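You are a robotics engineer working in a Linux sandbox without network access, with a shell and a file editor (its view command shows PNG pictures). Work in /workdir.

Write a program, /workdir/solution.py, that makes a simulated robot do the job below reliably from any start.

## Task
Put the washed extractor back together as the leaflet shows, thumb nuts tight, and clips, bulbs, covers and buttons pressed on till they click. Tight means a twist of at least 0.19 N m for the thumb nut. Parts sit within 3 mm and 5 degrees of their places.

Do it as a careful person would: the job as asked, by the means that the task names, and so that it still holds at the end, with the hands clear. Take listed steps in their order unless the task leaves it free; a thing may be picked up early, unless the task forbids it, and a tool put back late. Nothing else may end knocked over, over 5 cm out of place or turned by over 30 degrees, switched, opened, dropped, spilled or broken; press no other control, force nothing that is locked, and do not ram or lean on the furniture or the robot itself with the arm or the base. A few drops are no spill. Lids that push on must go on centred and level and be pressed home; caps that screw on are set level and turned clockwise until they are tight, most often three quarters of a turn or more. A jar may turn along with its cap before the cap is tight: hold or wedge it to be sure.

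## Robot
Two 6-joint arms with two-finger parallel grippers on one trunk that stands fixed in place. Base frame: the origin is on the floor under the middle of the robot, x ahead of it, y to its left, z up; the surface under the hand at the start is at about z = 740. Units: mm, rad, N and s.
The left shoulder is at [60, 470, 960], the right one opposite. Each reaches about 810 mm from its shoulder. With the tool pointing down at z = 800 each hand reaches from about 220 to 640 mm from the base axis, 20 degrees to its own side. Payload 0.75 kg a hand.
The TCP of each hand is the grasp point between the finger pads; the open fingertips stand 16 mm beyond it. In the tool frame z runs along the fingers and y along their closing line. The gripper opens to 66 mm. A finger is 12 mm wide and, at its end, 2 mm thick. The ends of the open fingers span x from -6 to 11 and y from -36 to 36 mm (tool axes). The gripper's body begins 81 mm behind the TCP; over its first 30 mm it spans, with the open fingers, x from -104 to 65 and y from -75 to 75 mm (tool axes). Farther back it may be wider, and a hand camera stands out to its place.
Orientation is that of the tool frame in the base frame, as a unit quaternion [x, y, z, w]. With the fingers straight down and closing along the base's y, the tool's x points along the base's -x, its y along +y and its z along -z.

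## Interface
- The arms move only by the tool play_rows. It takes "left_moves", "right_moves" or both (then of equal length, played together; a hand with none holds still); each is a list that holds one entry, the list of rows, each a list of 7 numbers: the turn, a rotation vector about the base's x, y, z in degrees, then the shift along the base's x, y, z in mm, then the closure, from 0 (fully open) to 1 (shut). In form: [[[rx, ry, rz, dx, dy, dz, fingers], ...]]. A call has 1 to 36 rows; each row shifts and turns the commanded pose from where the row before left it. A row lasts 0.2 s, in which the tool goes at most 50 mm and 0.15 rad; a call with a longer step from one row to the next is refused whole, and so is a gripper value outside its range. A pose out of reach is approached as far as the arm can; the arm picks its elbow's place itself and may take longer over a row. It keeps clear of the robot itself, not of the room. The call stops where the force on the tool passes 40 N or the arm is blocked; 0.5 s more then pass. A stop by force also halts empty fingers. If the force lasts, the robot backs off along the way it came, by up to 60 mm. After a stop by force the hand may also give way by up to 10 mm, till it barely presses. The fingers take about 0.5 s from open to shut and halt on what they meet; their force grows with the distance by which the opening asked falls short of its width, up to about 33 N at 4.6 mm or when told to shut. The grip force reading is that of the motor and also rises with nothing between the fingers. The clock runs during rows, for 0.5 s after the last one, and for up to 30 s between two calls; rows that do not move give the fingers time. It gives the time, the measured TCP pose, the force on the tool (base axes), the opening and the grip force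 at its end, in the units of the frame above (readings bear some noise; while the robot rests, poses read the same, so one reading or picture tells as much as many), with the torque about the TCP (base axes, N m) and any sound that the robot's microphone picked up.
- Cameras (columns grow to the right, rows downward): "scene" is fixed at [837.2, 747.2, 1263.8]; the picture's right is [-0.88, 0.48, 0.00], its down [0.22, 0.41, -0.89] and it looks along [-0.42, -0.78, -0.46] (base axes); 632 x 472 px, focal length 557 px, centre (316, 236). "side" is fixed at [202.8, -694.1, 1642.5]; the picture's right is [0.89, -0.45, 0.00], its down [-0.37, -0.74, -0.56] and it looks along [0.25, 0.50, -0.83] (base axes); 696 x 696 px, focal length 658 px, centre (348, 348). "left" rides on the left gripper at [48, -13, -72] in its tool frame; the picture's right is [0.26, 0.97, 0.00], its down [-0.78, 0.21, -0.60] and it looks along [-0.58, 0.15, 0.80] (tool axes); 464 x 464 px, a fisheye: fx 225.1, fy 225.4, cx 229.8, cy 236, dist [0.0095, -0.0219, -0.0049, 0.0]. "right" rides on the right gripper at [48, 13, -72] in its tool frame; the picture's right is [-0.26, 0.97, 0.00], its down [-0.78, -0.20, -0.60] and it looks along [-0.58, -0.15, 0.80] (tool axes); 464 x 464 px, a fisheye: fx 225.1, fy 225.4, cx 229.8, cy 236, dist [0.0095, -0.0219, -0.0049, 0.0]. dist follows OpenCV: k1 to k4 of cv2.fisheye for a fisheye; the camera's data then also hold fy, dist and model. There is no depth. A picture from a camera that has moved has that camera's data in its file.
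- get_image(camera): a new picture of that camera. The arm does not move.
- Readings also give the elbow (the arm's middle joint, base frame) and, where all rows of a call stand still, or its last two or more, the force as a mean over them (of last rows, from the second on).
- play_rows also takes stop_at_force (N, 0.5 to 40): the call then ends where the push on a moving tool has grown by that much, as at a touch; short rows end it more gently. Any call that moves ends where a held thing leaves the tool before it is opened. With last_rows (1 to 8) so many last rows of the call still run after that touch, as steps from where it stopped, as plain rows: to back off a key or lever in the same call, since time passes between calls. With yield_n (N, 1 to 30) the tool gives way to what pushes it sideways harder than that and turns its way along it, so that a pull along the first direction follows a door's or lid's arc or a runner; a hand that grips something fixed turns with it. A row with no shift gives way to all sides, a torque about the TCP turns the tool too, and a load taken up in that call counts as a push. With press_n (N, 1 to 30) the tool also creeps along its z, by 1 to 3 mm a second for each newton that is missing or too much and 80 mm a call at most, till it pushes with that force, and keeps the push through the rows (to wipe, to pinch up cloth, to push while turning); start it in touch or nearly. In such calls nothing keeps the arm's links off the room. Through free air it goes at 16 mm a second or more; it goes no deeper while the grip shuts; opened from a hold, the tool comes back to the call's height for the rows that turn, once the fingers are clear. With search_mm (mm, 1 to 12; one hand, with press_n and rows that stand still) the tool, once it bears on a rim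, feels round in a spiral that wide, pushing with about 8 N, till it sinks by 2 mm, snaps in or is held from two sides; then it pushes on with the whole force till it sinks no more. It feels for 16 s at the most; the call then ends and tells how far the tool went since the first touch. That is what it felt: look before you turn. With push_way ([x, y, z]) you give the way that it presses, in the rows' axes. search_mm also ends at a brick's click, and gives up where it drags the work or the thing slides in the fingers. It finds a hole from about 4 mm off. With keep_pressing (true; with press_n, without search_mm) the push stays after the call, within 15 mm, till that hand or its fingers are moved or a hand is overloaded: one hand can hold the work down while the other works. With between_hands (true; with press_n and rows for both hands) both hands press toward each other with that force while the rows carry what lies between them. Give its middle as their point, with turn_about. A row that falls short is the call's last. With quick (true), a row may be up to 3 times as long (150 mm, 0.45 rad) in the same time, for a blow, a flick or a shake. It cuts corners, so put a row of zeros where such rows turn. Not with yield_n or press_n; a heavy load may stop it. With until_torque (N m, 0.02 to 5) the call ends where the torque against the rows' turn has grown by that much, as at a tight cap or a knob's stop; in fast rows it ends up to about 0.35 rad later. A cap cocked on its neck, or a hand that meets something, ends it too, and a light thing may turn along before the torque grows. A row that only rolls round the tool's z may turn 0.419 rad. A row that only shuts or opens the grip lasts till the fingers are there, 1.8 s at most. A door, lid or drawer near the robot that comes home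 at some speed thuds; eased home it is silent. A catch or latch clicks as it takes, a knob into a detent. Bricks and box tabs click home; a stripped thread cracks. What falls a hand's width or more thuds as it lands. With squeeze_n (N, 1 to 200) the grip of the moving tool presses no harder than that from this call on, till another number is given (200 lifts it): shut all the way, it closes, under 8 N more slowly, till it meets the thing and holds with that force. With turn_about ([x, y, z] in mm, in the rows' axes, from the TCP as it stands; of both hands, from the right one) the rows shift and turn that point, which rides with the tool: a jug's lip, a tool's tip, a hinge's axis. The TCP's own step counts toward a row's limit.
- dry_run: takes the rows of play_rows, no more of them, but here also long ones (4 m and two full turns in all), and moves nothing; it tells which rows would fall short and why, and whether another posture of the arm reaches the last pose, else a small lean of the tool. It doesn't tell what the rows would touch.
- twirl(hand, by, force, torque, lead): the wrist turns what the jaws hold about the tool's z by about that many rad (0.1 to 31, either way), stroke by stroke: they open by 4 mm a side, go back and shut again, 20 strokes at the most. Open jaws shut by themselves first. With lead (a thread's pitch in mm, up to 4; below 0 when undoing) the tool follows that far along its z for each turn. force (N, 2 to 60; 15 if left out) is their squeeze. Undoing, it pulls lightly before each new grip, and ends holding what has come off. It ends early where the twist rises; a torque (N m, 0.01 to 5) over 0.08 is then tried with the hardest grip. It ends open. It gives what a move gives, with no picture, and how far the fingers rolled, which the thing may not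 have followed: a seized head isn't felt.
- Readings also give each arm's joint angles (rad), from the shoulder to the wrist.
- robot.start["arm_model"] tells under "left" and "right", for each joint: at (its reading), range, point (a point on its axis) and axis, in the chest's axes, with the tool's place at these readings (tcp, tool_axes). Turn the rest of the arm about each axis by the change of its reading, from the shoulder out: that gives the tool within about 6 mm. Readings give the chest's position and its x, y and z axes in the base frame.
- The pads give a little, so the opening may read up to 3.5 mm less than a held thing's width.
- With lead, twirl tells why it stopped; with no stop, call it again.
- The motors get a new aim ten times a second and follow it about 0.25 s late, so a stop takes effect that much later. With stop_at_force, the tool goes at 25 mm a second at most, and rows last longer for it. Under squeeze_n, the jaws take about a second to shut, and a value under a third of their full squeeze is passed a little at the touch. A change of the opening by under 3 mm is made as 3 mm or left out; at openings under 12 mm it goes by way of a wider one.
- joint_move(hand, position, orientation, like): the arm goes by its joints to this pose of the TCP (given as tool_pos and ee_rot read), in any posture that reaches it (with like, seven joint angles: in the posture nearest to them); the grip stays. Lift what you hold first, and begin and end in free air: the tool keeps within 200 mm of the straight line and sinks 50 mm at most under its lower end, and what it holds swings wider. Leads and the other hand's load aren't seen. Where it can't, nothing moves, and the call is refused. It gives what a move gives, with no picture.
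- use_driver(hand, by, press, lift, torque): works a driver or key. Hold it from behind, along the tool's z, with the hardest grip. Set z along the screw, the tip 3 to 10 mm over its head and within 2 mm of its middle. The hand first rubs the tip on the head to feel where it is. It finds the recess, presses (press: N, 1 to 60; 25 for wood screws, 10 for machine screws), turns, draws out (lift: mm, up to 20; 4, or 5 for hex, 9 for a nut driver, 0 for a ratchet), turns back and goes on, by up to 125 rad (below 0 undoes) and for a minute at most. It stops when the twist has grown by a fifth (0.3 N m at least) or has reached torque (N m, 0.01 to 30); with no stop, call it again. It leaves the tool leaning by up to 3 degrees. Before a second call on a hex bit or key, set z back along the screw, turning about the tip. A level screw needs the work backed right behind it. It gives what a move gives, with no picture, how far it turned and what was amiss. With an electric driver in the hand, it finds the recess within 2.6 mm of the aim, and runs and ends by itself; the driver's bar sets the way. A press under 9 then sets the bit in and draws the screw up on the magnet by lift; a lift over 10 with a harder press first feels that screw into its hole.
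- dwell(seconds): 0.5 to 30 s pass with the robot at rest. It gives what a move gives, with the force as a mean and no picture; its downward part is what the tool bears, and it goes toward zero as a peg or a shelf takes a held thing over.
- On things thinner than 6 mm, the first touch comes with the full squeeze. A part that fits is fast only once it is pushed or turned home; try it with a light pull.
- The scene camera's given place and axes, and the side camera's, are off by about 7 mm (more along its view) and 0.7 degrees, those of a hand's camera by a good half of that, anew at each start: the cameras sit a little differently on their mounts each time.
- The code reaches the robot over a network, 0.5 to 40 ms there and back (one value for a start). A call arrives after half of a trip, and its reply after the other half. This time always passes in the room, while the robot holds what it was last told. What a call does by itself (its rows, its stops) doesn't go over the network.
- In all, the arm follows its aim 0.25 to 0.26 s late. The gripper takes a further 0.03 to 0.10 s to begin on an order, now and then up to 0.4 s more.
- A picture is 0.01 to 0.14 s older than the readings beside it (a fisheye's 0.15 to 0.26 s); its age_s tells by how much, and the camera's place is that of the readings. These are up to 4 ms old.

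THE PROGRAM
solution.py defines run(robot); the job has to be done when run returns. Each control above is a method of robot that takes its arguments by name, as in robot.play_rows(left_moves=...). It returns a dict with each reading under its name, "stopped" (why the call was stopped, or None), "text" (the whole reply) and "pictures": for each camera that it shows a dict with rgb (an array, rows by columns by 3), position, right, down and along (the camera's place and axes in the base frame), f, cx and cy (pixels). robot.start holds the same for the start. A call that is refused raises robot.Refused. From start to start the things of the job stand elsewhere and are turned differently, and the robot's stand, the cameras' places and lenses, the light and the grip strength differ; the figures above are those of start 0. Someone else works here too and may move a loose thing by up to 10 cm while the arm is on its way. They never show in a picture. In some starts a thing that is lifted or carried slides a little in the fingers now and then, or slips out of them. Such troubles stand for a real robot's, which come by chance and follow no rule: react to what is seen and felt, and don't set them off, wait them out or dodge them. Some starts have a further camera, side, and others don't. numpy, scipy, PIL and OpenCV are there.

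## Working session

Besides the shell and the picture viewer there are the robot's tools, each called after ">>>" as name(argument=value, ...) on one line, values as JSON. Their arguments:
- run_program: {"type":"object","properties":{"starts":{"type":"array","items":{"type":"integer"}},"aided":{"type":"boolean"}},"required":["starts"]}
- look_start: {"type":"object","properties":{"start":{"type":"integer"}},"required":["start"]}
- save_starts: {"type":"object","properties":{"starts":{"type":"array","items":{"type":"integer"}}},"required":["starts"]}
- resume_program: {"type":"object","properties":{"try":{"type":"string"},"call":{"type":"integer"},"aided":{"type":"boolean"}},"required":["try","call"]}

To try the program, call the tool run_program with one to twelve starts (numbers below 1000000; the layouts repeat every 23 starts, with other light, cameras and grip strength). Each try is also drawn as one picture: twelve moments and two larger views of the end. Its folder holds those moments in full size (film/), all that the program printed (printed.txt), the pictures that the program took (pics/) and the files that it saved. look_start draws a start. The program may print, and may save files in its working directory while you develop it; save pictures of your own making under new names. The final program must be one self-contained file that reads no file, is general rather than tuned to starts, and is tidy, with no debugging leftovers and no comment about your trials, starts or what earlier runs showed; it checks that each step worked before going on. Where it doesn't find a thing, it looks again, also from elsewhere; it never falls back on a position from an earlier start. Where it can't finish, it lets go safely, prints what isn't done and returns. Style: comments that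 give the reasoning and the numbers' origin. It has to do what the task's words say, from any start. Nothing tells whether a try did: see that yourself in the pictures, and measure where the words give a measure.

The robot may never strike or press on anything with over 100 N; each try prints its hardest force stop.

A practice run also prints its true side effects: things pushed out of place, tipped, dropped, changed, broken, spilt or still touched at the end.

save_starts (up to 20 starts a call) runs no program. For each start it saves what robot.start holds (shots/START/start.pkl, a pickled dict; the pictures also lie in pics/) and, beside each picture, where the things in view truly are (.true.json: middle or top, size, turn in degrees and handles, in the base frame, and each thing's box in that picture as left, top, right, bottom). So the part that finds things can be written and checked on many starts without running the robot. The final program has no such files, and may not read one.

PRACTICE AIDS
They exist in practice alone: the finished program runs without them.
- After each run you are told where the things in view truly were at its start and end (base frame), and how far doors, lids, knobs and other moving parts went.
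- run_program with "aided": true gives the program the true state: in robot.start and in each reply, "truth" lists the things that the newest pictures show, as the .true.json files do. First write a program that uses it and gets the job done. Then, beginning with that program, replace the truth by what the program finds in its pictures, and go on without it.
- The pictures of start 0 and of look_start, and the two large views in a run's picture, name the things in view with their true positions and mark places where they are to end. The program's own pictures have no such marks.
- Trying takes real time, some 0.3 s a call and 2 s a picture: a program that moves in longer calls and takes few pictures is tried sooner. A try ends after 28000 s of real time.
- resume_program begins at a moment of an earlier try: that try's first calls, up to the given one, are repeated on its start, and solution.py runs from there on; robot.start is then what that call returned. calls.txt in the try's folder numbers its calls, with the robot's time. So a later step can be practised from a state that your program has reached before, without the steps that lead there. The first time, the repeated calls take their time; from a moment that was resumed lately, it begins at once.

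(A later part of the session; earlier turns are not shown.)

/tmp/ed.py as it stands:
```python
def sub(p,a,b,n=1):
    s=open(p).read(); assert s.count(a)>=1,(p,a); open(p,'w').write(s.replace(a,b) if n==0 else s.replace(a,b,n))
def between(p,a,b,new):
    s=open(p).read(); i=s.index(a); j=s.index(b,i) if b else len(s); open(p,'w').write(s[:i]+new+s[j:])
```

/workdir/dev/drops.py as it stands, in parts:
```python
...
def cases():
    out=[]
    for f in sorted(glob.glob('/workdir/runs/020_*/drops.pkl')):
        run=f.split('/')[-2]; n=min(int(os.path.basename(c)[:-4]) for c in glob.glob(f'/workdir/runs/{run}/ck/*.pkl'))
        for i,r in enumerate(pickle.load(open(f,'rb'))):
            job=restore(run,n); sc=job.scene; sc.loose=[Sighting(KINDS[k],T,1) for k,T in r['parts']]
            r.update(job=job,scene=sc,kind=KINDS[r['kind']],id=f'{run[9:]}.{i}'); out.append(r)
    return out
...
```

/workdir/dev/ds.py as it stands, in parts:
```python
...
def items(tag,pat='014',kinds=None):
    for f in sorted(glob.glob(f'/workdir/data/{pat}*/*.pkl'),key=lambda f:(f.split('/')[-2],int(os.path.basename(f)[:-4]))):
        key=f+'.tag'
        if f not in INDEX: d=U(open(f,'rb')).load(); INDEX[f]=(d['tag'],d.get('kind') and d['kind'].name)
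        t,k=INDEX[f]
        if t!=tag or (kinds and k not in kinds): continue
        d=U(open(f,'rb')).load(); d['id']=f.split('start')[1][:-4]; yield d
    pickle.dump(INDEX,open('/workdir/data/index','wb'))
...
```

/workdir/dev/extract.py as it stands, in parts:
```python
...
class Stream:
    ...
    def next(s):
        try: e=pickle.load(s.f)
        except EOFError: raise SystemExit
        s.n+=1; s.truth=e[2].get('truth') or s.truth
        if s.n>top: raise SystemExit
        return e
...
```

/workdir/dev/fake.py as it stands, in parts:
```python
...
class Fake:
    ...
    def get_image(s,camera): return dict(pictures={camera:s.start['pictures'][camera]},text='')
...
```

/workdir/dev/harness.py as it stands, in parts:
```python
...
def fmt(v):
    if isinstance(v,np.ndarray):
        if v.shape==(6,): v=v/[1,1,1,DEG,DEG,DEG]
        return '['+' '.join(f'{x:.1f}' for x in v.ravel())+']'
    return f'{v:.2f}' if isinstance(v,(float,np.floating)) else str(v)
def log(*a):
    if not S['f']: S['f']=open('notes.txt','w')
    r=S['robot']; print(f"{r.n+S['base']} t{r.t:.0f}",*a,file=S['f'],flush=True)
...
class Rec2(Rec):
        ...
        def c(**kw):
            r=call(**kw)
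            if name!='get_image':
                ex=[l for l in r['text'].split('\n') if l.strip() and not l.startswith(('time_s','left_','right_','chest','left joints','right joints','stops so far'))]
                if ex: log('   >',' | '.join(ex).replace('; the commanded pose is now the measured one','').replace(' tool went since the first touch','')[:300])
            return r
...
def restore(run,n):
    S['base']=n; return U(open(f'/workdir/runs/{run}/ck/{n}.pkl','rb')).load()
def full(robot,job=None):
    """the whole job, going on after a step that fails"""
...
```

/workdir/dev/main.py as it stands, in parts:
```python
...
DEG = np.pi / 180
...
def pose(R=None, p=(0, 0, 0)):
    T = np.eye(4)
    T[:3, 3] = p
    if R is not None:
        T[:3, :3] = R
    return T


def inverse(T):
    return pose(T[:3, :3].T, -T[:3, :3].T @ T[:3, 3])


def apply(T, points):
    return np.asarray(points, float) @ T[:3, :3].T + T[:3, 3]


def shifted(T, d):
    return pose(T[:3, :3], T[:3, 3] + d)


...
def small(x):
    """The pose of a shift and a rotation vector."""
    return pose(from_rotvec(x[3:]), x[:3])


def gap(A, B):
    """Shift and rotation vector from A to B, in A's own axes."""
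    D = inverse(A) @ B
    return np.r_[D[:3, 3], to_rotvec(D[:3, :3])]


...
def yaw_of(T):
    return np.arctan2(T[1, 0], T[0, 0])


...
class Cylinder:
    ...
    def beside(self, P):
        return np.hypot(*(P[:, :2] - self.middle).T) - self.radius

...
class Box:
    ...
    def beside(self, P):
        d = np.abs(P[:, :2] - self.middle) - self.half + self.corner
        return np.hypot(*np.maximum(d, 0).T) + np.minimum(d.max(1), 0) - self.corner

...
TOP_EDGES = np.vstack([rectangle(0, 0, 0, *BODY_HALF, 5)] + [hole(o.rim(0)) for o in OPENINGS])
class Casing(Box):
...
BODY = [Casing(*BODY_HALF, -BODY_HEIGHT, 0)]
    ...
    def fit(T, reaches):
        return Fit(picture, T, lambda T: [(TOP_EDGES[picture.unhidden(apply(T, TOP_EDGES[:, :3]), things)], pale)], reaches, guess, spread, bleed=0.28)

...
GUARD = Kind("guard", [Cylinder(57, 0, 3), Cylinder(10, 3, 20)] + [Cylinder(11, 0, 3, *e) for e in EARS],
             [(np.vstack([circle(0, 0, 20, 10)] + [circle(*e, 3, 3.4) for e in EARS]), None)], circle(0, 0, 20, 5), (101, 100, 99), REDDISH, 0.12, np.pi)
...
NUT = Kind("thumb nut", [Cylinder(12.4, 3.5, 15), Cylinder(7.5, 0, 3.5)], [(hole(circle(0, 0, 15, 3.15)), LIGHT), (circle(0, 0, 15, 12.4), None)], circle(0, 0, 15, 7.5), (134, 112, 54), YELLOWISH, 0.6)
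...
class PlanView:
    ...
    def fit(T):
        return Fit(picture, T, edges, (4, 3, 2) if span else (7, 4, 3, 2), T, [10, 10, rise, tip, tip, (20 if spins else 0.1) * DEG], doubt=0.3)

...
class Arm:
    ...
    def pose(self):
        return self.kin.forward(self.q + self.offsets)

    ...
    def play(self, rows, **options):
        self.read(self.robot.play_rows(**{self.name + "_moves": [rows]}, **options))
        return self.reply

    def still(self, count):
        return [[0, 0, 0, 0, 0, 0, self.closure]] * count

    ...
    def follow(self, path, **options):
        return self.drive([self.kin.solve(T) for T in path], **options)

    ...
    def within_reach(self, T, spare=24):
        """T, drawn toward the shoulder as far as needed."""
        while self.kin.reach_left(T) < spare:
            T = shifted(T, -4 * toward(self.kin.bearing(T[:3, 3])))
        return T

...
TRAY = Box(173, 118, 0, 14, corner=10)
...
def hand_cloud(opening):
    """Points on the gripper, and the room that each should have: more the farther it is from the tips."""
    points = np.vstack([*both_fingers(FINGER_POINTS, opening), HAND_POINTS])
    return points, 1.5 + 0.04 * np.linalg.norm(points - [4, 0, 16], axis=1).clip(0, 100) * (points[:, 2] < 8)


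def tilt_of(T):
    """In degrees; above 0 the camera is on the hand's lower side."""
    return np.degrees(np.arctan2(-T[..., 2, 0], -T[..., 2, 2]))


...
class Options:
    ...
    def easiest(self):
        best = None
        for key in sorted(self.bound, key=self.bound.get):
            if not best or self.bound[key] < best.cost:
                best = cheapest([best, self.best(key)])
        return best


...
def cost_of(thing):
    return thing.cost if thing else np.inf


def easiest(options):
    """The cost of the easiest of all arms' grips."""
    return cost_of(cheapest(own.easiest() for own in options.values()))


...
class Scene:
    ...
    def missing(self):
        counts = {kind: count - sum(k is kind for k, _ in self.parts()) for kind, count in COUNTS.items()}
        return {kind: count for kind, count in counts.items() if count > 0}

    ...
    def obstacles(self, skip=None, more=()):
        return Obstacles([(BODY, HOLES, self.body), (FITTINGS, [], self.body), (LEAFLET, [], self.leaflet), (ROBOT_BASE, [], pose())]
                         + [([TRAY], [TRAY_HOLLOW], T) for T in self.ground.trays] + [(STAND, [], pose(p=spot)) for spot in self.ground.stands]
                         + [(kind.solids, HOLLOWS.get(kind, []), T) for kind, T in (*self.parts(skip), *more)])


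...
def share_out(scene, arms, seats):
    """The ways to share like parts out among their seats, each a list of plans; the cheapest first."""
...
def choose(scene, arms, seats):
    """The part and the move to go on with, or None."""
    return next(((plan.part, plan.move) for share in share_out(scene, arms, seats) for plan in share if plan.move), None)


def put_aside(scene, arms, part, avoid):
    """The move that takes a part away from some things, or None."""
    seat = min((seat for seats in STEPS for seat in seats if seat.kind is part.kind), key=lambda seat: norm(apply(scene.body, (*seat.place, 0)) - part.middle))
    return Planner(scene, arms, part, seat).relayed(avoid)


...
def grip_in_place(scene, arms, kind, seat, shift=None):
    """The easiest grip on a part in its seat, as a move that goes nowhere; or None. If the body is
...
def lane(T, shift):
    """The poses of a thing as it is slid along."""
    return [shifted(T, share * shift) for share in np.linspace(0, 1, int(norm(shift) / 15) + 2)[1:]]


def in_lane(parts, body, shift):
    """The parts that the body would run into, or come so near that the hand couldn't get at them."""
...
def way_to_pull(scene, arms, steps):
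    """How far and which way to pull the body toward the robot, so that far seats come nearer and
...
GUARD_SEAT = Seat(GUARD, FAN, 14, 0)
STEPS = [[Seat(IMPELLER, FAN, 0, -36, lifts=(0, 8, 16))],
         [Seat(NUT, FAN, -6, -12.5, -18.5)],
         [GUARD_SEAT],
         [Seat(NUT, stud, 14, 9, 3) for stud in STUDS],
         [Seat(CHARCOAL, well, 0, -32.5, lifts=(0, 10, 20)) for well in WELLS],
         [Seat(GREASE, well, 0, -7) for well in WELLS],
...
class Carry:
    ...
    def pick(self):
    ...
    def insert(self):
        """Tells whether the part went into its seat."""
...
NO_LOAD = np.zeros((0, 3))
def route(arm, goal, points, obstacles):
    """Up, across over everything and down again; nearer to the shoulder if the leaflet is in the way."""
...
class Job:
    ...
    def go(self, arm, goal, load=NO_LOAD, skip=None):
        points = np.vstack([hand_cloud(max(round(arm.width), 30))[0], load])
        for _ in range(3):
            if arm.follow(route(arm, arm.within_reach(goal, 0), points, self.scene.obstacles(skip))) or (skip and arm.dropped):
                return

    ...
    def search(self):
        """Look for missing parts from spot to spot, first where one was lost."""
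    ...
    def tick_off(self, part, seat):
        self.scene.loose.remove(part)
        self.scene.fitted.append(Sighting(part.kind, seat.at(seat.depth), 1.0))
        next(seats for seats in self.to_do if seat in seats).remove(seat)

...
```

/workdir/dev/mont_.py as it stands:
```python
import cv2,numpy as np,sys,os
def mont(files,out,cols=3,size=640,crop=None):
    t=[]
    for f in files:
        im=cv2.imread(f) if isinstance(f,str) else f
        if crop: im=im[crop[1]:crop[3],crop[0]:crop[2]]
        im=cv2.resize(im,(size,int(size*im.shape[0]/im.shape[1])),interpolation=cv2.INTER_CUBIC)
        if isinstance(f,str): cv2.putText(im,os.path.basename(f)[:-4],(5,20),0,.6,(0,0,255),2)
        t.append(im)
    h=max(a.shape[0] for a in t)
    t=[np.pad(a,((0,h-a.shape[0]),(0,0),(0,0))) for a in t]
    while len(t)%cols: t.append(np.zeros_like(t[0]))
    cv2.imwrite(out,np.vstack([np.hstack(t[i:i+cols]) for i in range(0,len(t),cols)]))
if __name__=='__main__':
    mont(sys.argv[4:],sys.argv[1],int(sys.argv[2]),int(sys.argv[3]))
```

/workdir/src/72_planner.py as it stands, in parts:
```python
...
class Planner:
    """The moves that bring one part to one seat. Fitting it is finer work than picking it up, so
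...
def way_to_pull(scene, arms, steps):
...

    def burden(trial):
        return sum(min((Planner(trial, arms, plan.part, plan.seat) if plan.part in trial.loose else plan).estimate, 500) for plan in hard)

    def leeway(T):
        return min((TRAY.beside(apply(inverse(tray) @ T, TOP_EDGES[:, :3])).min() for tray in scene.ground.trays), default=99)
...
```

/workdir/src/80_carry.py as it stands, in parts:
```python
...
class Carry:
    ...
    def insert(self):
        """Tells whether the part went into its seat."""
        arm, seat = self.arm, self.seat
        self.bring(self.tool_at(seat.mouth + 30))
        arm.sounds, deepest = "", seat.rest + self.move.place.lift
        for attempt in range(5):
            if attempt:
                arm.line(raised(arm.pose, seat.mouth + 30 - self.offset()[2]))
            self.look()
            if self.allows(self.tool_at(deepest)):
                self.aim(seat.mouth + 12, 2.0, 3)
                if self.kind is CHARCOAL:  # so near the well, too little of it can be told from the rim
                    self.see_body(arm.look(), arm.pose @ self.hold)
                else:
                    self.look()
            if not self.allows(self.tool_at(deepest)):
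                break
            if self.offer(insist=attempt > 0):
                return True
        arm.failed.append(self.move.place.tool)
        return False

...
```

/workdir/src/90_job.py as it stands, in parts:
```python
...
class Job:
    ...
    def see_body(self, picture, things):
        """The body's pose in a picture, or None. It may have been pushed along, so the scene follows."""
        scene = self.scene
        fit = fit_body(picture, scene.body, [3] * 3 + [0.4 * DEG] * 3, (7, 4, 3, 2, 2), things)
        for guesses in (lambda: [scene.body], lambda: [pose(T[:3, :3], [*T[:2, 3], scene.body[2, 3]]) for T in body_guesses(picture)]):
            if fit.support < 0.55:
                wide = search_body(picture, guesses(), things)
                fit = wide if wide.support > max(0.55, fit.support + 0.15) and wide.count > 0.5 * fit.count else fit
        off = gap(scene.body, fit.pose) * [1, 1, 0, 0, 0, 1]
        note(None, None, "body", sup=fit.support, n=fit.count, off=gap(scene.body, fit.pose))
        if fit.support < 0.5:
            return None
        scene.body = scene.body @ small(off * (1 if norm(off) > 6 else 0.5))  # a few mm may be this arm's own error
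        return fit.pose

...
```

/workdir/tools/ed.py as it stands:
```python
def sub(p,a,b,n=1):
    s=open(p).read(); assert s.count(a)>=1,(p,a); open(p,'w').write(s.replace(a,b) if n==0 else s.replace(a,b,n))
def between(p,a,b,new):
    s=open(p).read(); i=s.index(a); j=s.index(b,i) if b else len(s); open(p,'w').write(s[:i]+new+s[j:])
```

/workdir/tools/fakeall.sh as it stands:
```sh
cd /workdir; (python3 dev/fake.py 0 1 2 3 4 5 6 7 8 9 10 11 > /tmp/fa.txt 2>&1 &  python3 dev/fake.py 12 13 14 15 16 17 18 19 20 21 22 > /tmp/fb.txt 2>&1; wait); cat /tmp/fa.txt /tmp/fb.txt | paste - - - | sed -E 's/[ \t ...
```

```bash
cd /workdir && for f in runs/022_start112/notes.txt /tmp/fake20/notes.txt; do grep -h " MOVE \| SLIDE \| slid  \|SWEEP" $f | sed -n 6,13p | cut -c1-130; done; cat > /tmp/wp.py <<'E'
import sys; sys.path.insert(0,'/workdir/dev')
from harness import *
run='022_start112'; job=restore(run,555); sc=job.scene; arms=job.arms
seats=job.to_do[3]; ch=choose(sc,arms,seats); job.tick_off(ch[0],ch[1].seat)
plans = [plan for seats in job.to_do if seats for plan in share_out(sc, arms, seats)[0]]
print([(p.kind.name[:6],round(easiest(p.picks)),round(easiest(p.places)),round(min(p.estimate,999))) for p in plans])
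print(way_to_pull(sc,arms,job.to_do), sc.body[:3,3], yaw_of(sc.body)/DEG, sc.ground.front)
for d in (0,30,60,90,110):
    t=copy.copy(sc); t.body=shifted(sc.body,(-d,0,0)); p=share_out(t,arms,seats)[0][0]; print(d,round(easiest(p.picks)),round(easiest(p.places)),round(min(p.estimate,999)),min(TRAY.beside(apply(inverse(tray)@t.body,TOP_EDGES[:,:3])).min() for tray in sc.ground.trays))
E
python3 /tmp/wp.py
```

```text
555 t759 r MOVE thumb nut at=[314.3 -287.4 739.4] tilts=[15.0 15.0] cost=88.12 to=seat
589 t816 r SWEEP  tilt=27 by=105.00 cost=63.72
833 t1169 l MOVE thumb nut at=[510.5 320.4 743.4] tilts=[-0.0 0.0] cost=292.23 to=[330.0 0.0 740.0]
851 t1199 r MOVE thumb nut at=[329.8 -1.0 740.0] tilts=[-35.0 -35.0] cost=217.67 to=seat
872 t1233 r MOVE thumb nut at=[330.9 2.5 741.9] tilts=[39.9 40.0] cost=221.65 to=seat
919 t1301 r SWEEP  tilt=44 by=45.00 cost=153.69
1377 t1855 r MOVE charcoal filter at=[626.6 -308.5 743.3] tilts=[8.0 8.0] cost=76.24 to=seat
1426 t1905 l MOVE charcoal filter at=[623.0 351.4 743.7] tilts=[27.1 27.0] cost=149.06 to=seat
232 t351 r MOVE thumb nut at=[315.8 -286.7 739.4] tilts=[15.0 15.0] cost=86.04 to=seat
251 t378 r SWEEP  tilt=27 by=105.00 cost=64.01
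366 t590 l MOVE lamp cover at=[359.7 92.5 739.4] tilts=[0.2 0.0] cost=90.88 to=[400.0 270.0 744.0]
381 t614 l MOVE green button at=[341.5 -93.4 739.7] tilts=[15.0 15.0] cost=188.78 to=[520.0 210.0 744.0]
395 t634 r MOVE bulb at=[332.4 -182.0 747.5] tilts=[0.0 0.0] cost=350.83 to=[520.2 -325.6 752.1]
410 t658 - SLIDE  shift=[-114.0 15.0 0.0]
433 t684 - slid  off=[-114.7 15.1 0.0] yaw=-90.88
433 t684 l MOVE thumb nut at=[510.4 321.7 743.3] tilts=[-35.0 -35.0] cost=151.53 to=seat
[('thumb ', 7, 155, 262), ('charco', 28, 51, 83), ('charco', 25, 102, 148), ('grease', 20, 47, 76), ('grease', 32, 96, 144), ('clip', 12, 12, 24), ('clip', 13, 42, 76), ('bulb', 8, 8, 17), ('bulb', 23, 8, 31), ('lamp c', 8, 8, 16), ('lamp c', 9, 8, 17), ('grease', 17, 20, 138), ('red bu', 8, 38, 104), ('green ', 8, 50, 79), ('yellow', 8, 33, 49)]
[-114.   15.    0.] [545.5 -47.4 792.7] -90.66123149441314 304.0
0 7 155 262 21.51656106008565
30 7 113 220 21.85480372204367
60 7 94 202 22.193046384001633
90 7 71 179 22.531289045959653
110 7 62 169 22.756784153931648
```

```bash
cd /workdir && cat >> /tmp/wp.py <<'E'
shift=way_to_pull(sc,arms,job.to_do); print(cost_of(grip_in_place(sc,arms,GUARD,GUARD_SEAT,shift)))
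for part in in_lane(sc.loose,sc.body,shift):
    a=put_aside(sc,arms,part,[(BODY,T) for T in lane(sc.body,1.15*shift)]); print(part.kind.name,part.pose[:3,3],a and (a.cost,a.goal[:3,3]))
job=restore(run,1377); sc=job.scene; print(sc.body[:3,3],[(p.kind.name,p.pose[:3,3].round().tolist()) for p in sc.loose])
E
python3 /tmp/wp.py | tail -6; grep -n "^83[0-3] " runs/022_start112/notes.txt | cut -c1-200
```

```text
110 7 62 169 22.756784153931648
231.50032994781694
lamp cover [358.4  92.3 739.4] (np.float64(90.76232642998725), array([420., 250., 744.]))
green button [340.4 -93.9 739.8] (np.float64(190.03630511150834), array([500., 220., 744.]))
bulb [ 332.4 -184.8  747.6] (np.float64(350.21150811430135), array([ 400.2, -315.6,  752.1]))
[543.8 -52.5 792.7] [('grease filter', [620.0, 237.0, 743.0]), ('grease filter', [624.0, -424.0, 743.0]), ('lamp cover', [358.0, 92.0, 739.0]), ('yellow button', [461.0, 260.0, 744.0]), ('charcoal filter', [627.0, -309.0, 743.0]), ('clip', [438.0, -335.0, 744.0]), ('green button', [340.0, -94.0, 740.0]), ('clip', [353.0, 330.0, 744.0]), ('bulb', [332.0, -185.0, 748.0]), ('bulb', [326.0, 286.0, 748.0]), ('red button', [433.0, 355.0, 744.0]), ('lamp cover', [388.0, -286.0, 740.0]), ('grease cup', [635.0, 461.0, 741.0]), ('charcoal filter', [623.0, 351.0, 744.0])]
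359:830 t1166 r stroke  by=45.00 z=3.28 before=[0.1 -0.5 -0.6] after=[-1.0 -2.0 2.7] twist=0.30 F=[-5.8 -6.1 2.0] w=23.70
360:831 t1167 r free  twist=0.10 before=[0.1 -0.5 -0.6]
361:833 t1169 r TIGHT  turned=6.67 firm=3 misses=0 z=3.28
362:833 t1169 l MOVE thumb nut at=[510.5 320.4 743.4] tilts=[-0.0 0.0] cost=292.23 to=[330.0 0.0 740.0]
```

```bash
cd /workdir && cat > /tmp/wp.py <<'E'
import sys; sys.path.insert(0,'/workdir/dev')
from harness import *
run='022_start112'; late=restore(run,1377).scene.body
for share in (0,.3,.6,1):
    job=restore(run,555); sc=job.scene; arms=job.arms
    seats=job.to_do[3]; ch=choose(sc,arms,seats); job.tick_off(ch[0],ch[1].seat); sc.body=sc.body@small(share*gap(sc.body,late))
    shift=way_to_pull(sc,arms,job.to_do); print(shift, yaw_of(sc.body)/DEG)
    if shift is None: continue
    g=grip_in_place(sc,arms,GUARD,GUARD_SEAT,shift); print('  grip',cost_of(g), g and (g.arm.name,tilt_of(g.pick.tool)))
    for part in in_lane(sc.loose,sc.body,shift):
        a=put_aside(sc,arms,part,[(BODY,T) for T in lane(sc.body,1.15*shift)]); print('  ',part.kind.name,a and (a.cost,a.goal[:3,3]))
E
python3 /tmp/wp.py; diff src_bak_022/72_planner.py src/72_planner.py; diff src_bak_022/90_job.py src/90_job.py | head -5;  grep " body " runs/022_start112/notes.txt | awk '$1>555 && $1<860' | tail -3
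```

```text
[-114.   15.    0.] -90.66123149441314
  grip 231.50032994781694 ('right', np.float64(-35.00000000000001))
   lamp cover (np.float64(90.76232642998725), array([420., 250., 744.]))
   green button (np.float64(190.03630511150834), array([500., 220., 744.]))
   bulb (np.float64(350.21150811430135), array([ 400.2, -315.6,  752.1]))
None -90.9366449942118
None -91.21205849401046
None -91.579276493742
44c44
<             if arm.follow(route(arm, arm.within_reach(goal, 0), points, self.scene.obstacles(skip))):
---
>             if arm.follow(route(arm, arm.within_reach(goal, 0), points, self.scene.obstacles(skip))) or (skip and arm.dropped):
87c87
810 t1141 - body  sup=0.95 n=250 off=[0.1 -0.1 -0.2 -0.1 -0.1 -0.0]
817 t1150 - body  sup=0.97 n=255 off=[-0.3 0.1 -0.4 -0.1 -0.1 -0.0]
826 t1160 - body  sup=0.96 n=253 off=[0.1 0.0 -0.4 -0.1 -0.1 0.0]
```

```bash
cd /workdir && python3 - <<'E'
import sys; sys.path.insert(0,'tools')
from ed import *
sub('src/72_planner.py','''    def burden(trial):
        return sum(min((Planner(trial, arms, plan.part, plan.seat) if plan.part in trial.loose else plan).estimate, 500) for plan in hard)
''','''    def burden(trial):
        """A nut counts double: it has to be turned down as well."""
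        return sum(min((Planner(trial, arms, plan.part, plan.seat) if plan.part in trial.loose else plan).estimate, 500) * (1 + (plan.kind is NUT)) for plan in hard)
''')
sub('src/80_carry.py','        for attempt in range(5):\n','        for attempt in range(3 if self.kind is NUT else 5):  # a nut works loose in the fingers\n')
sub('src/90_job.py','if fit.support < 0.5:\n','if fit.support < 0.5 or fit.count < 20:\n')
E
bash tools/build.sh; python3 /tmp/wp.py | grep -v "^  "; bash tools/fakeall.sh 2>&1 | cut -c1-200 | grep "SLIDE\|END \[.\+\]"; cat solution.py; cat tools/sum.sh; sed -n 1,60p dev/rec.py
```

```text
[-114.   15.    0.] -90.66123149441314
[-114.   15.    0.] -90.9366449942118
[-114.   15.    0.] -91.21205849401046
[-111.1   29.8    0. ] -91.579276493742
4  cpu 19  26 moves SLIDE[-84 11 0] SLIDE[76 -10 0] SLIDE[43 -5 0]
6  cpu 20  24 moves sweep40/75 SLIDE[-69 9 0] SLIDE[64 -8 0] SLIDE[31 -4 0]
8  cpu 20  26 moves SLIDE[-34 -20 0] SLIDE[30 17 0]
9  cpu 35  30 moves SLIDE[-111 29 0] SLIDE[103 -27 0] SLIDE[65 -17 0] SLIDE[28 -7 0]
10  cpu 23  26 moves SLIDE[-111 -29 0] SLIDE[107 28 0] SLIDE[83 22 0] SLIDE[58 15 0] SLIDE[35 9 0]
12  cpu 17  23 moves sweep32/75 SLIDE[-85 0 0] clip:r40/40c242 SLIDE[76 -0 0] SLIDE[37 -0 0]
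13  cpu 19  27 moves SLIDE[-70 0 0] SLIDE[65 -0 0] SLIDE[31 -0 0]
14  cpu 24  27 moves SLIDE[-54 -7 0] SLIDE[51 6 0] SLIDE[24 3 0]
15  cpu 14  23 moves SLIDE[-54 -7 0] SLIDE[46 6 0]
16  cpu 17  25 moves sweep32/75 SLIDE[-114 -15 0] SLIDE[106 14 0] SLIDE[72 9 0] SLIDE[38 5 0]
17  cpu 26  29 moves SLIDE[-114 15 0] SLIDE[106 -14 0] SLIDE[73 -9 0] SLIDE[39 -5 0]
19  cpu 31  28 moves SLIDE[-70 0 0] green:r40/40c243 SLIDE[63 0 0] SLIDE[36 0 0]
20  cpu 20  25 moves sweep32/75 SLIDE[-114 15 0] SLIDE[108 -14 0] SLIDE[67 -8 0] SLIDE[25 -3 0]
22  cpu 46  28 moves impel:l36/36>c466 SLIDE[-99 13 0] greas:l48/48>c330 greas:r36/36c208 SLIDE[94 -12 0] SLIDE[61 -8 0] SLIDE[28 -3 0]
import sys; sys.path.insert(0,'/workdir/dev')
from harness import *
def run(robot): full(robot)
#!/bin/bash
# sum.sh RUNPREFIX : events per try
for d in /workdir/runs/$1_*; do echo -n "$(basename $d | sed 's/.*start//') [$(tail -1 $d/notes.txt | cut -d' ' -f2)]: "; grep -h -E "SETBACK|FAILED|thud|left the|AGAIN|SLIDE|heard: pop|crack| search |N, over|force on|blocked|fell short" $d/notes.txt | sed -E 's/ t[0-9]+ +/ /; s/- SETBACK +why=//; s/the //g; s/no good grip on/NG/; s/ filter//; s/.heard://; s/ search .*/ search/; s/stopped in row [0-9]+ \([a-z]+ hand\)://; s/shift=//; s/\.[0-9]//g' | cut -c1-${2:-44} | awk '{$1=$1; k=$0; sub(/^[0-9]+ /,"",k); if (k==last) {n++} else {if(n)printf "x%d",n+1; n=0; printf "; %s",$0}; last=k} END{if(n)printf "x%d",n+1}'; echo; done
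import pickle,time,numpy as np
class Rec:
    """logging proxy: replies (without pixels) go to log.pkl, one pickle per call"""
    def __init__(s,robot,echo=False):
        s.r=robot; s.start=robot.start; s.Refused=robot.Refused; s.f=open('log.pkl','wb'); s.n=0; s.echo=echo; s.truth=robot.start.get('truth'); s.t=0; s.tag=''
        pickle.dump(('start',{},robot.start,''),s.f)
    def __getattr__(s,name):
        def call(**kw):
            r=getattr(s.r,name)(**kw); s.n+=1; s.t=r.get('time_s',s.t)
            if r.get('truth'): s.truth=r['truth']
            pickle.dump((name,kw,{k:v for k,v in r.items() if k!="text" or name!="get_image"},s.tag),s.f); s.f.flush()
            if name!='get_image':
                ex=[l for l in r['text'].split('\n') if not l.startswith(('time_s','left_','right_','chest','left joints','right joints'))]
                if ex and s.echo: print(f'   [{s.n} {name} t={s.t}]',' | '.join(ex))
            return r
        return call
def load(d):
    f=open(f'/workdir/runs/{d}/log.pkl','rb'); o=[]
    while True:
        try: o.append(pickle.load(f))
        except EOFError: return o
class Replay:
    """gives the logged replies in order, whatever is asked"""
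    def __init__(s,run):
        s.L=load(run); s.start=s.L[0][2]; s.i=0; s.Refused=RuntimeError; s.tag=''
    def __getattr__(s,name):
        def call(**kw):
            s.i+=1
            while s.L[s.i][0]!=name: s.i+=1
            return s.L[s.i][2]
        return call
    def things(s):
        out={}
        for n,kw,r,t in s.L[:s.i+1]:
            for t in r.get('truth') or []: out[(t['name'],tuple(t['centre']))]=t
        return list(out.values())
```

```bash
cd /workdir && cat > dev/inject.py <<'E'
"""dev only: lets go of some parts in mid-carry, to exercise the recovery"""
from harness import *
def inject(robot,share=0.2):
    rng=np.random.default_rng(int(abs(robot.start['left_tool_pos'][0]*1000+robot.start['right_tool_pos'][1]*77))); go=Job.go; done=set()
    def go2(job,arm,goal,load=NO_LOAD,skip=None):
        if skip is None or skip.kind in done or rng.random()>share: return go(job,arm,goal,load,skip)
        done.add(skip.kind)
        path=route(arm,arm.within_reach(goal,0),np.vstack([hand_cloud(30)[0],load]),job.scene.obstacles(skip)); k=int(rng.integers(1,min(len(path),30)+1)); play=arm.play; w=arm.width
        def play2(rows,**kw):
            rows=[list(r) for r in rows[:k+3]]
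            for r in rows[k:]: r[6]=max(0,1-(w+14)/66)
            return play(rows+[[0]*6+[max(0,1-(w+14)/66)]]*2,**kw)
        arm.play=play2; arm.follow(path[:30]); del arm.play
        arm.slack=np.zeros(6); arm.play(arm.still(5)); job.robot.get_image(camera=arm.name)
        name=skip.kind.name.split()[0 if 'filter' in skip.kind.name else -1]
        log('DROP',skip.kind.name,k,len(path),arm.pose[:3,3].round(),[(t['centre'],t.get('tilt')) for t in job.robot.truth or [] if name in t['name']])
    Job.go=go2
E
cat > solution.py <<'E'
import sys; sys.path.insert(0,'/workdir/dev')
from inject import *
def run(robot): inject(robot); full(robot)
E
rm -rf src_bak_023; cp -r src src_bak_023; cat > /tmp/t.py <<'E'
import sys; sys.path.insert(0,'/workdir/dev')
from drops import *
# dry check of Job.search/examine on a recorded drop
for r in cases():
    if r['id'] in ('103.4','92.6','95.0'):
        job=r['job']; P=iter([r['first']]+r['views']*9); job.look_down=lambda *a:next(P); main.note=lambda a,p,tag,part=None,**kw:print(tag,{k:fmt(v) for k,v in kw.items()})
        job.search_from=r['place']; print(r['id'],[k.name for k in job.scene.missing()])
        job.scene.missing0=job.scene.missing; job.scene.missing=lambda:{k:n for k,n in job.scene.missing0().items() if k is r['kind']}
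        job.search(); part=job.scene.loose[-1]; print(part.kind.name,part.middle,r['truth']['centre'])
        seats=next(s for s in STEPS if s[0].kind is r['kind']); c=choose(job.scene,job.arms,seats); print(c and (c[0] is part,c[1].cost,tilt_of(c[1].pick.tool)))
        m=Planner(job.scene,job.arms,part,seats[0]).move; print(m and (m.cost,tilt_of(m.pick.tool),tilt_of(m.place.tool),m.goal[:3,3]))
E
python3 /tmp/t.py
```

```text
103.4 ['grease filter', 'thumb nut']
search {'found': '[]'}
fallen {'worth': '0.70', 'merit': '1.00', 'at': '[438.4 54.5 816.7]', 'lean': '19.52'}
grease filter [438.4  54.5 816.7] [440.0, 53.0, 816.0]
(False, np.float64(98.62663290185493), np.float64(14.982781145429977))
(np.float64(120.13025520204249), np.float64(1.4866228873898943), np.float64(20.999999999999996), array([496.5, 188.2, 785.7]))
92.6 ['thumb nut']
search {'found': '[]'}
fallen {'worth': '1.25', 'merit': '0.95', 'at': '[465.3 -223.3 800.8]', 'lean': '0.02'}
thumb nut [ 465.3 -223.3  800.8] [460.0, -226.0, 799.0]
(False, np.float64(25.862550465751667), np.float64(7.016709298534876e-15))
(np.float64(33.84601897361872), np.float64(-0.01546724840390984), np.float64(7.016709298534876e-15), array([ 517. , -143.1,  775.4]))
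95.0 ['thumb nut']
search {'found': "[('thumb nut', [403.0, 108.0, 740.0], 0.43)]"}
fallen {'worth': '1.01', 'merit': '0.88', 'at': '[402.5 110.9 751.8]', 'lean': '90.00'}
thumb nut [402.5 110.9 751.8] [400.0, 109.0, 753.0]
(False, np.float64(44.613204758454174), np.float64(7.983430113915715))
None
```

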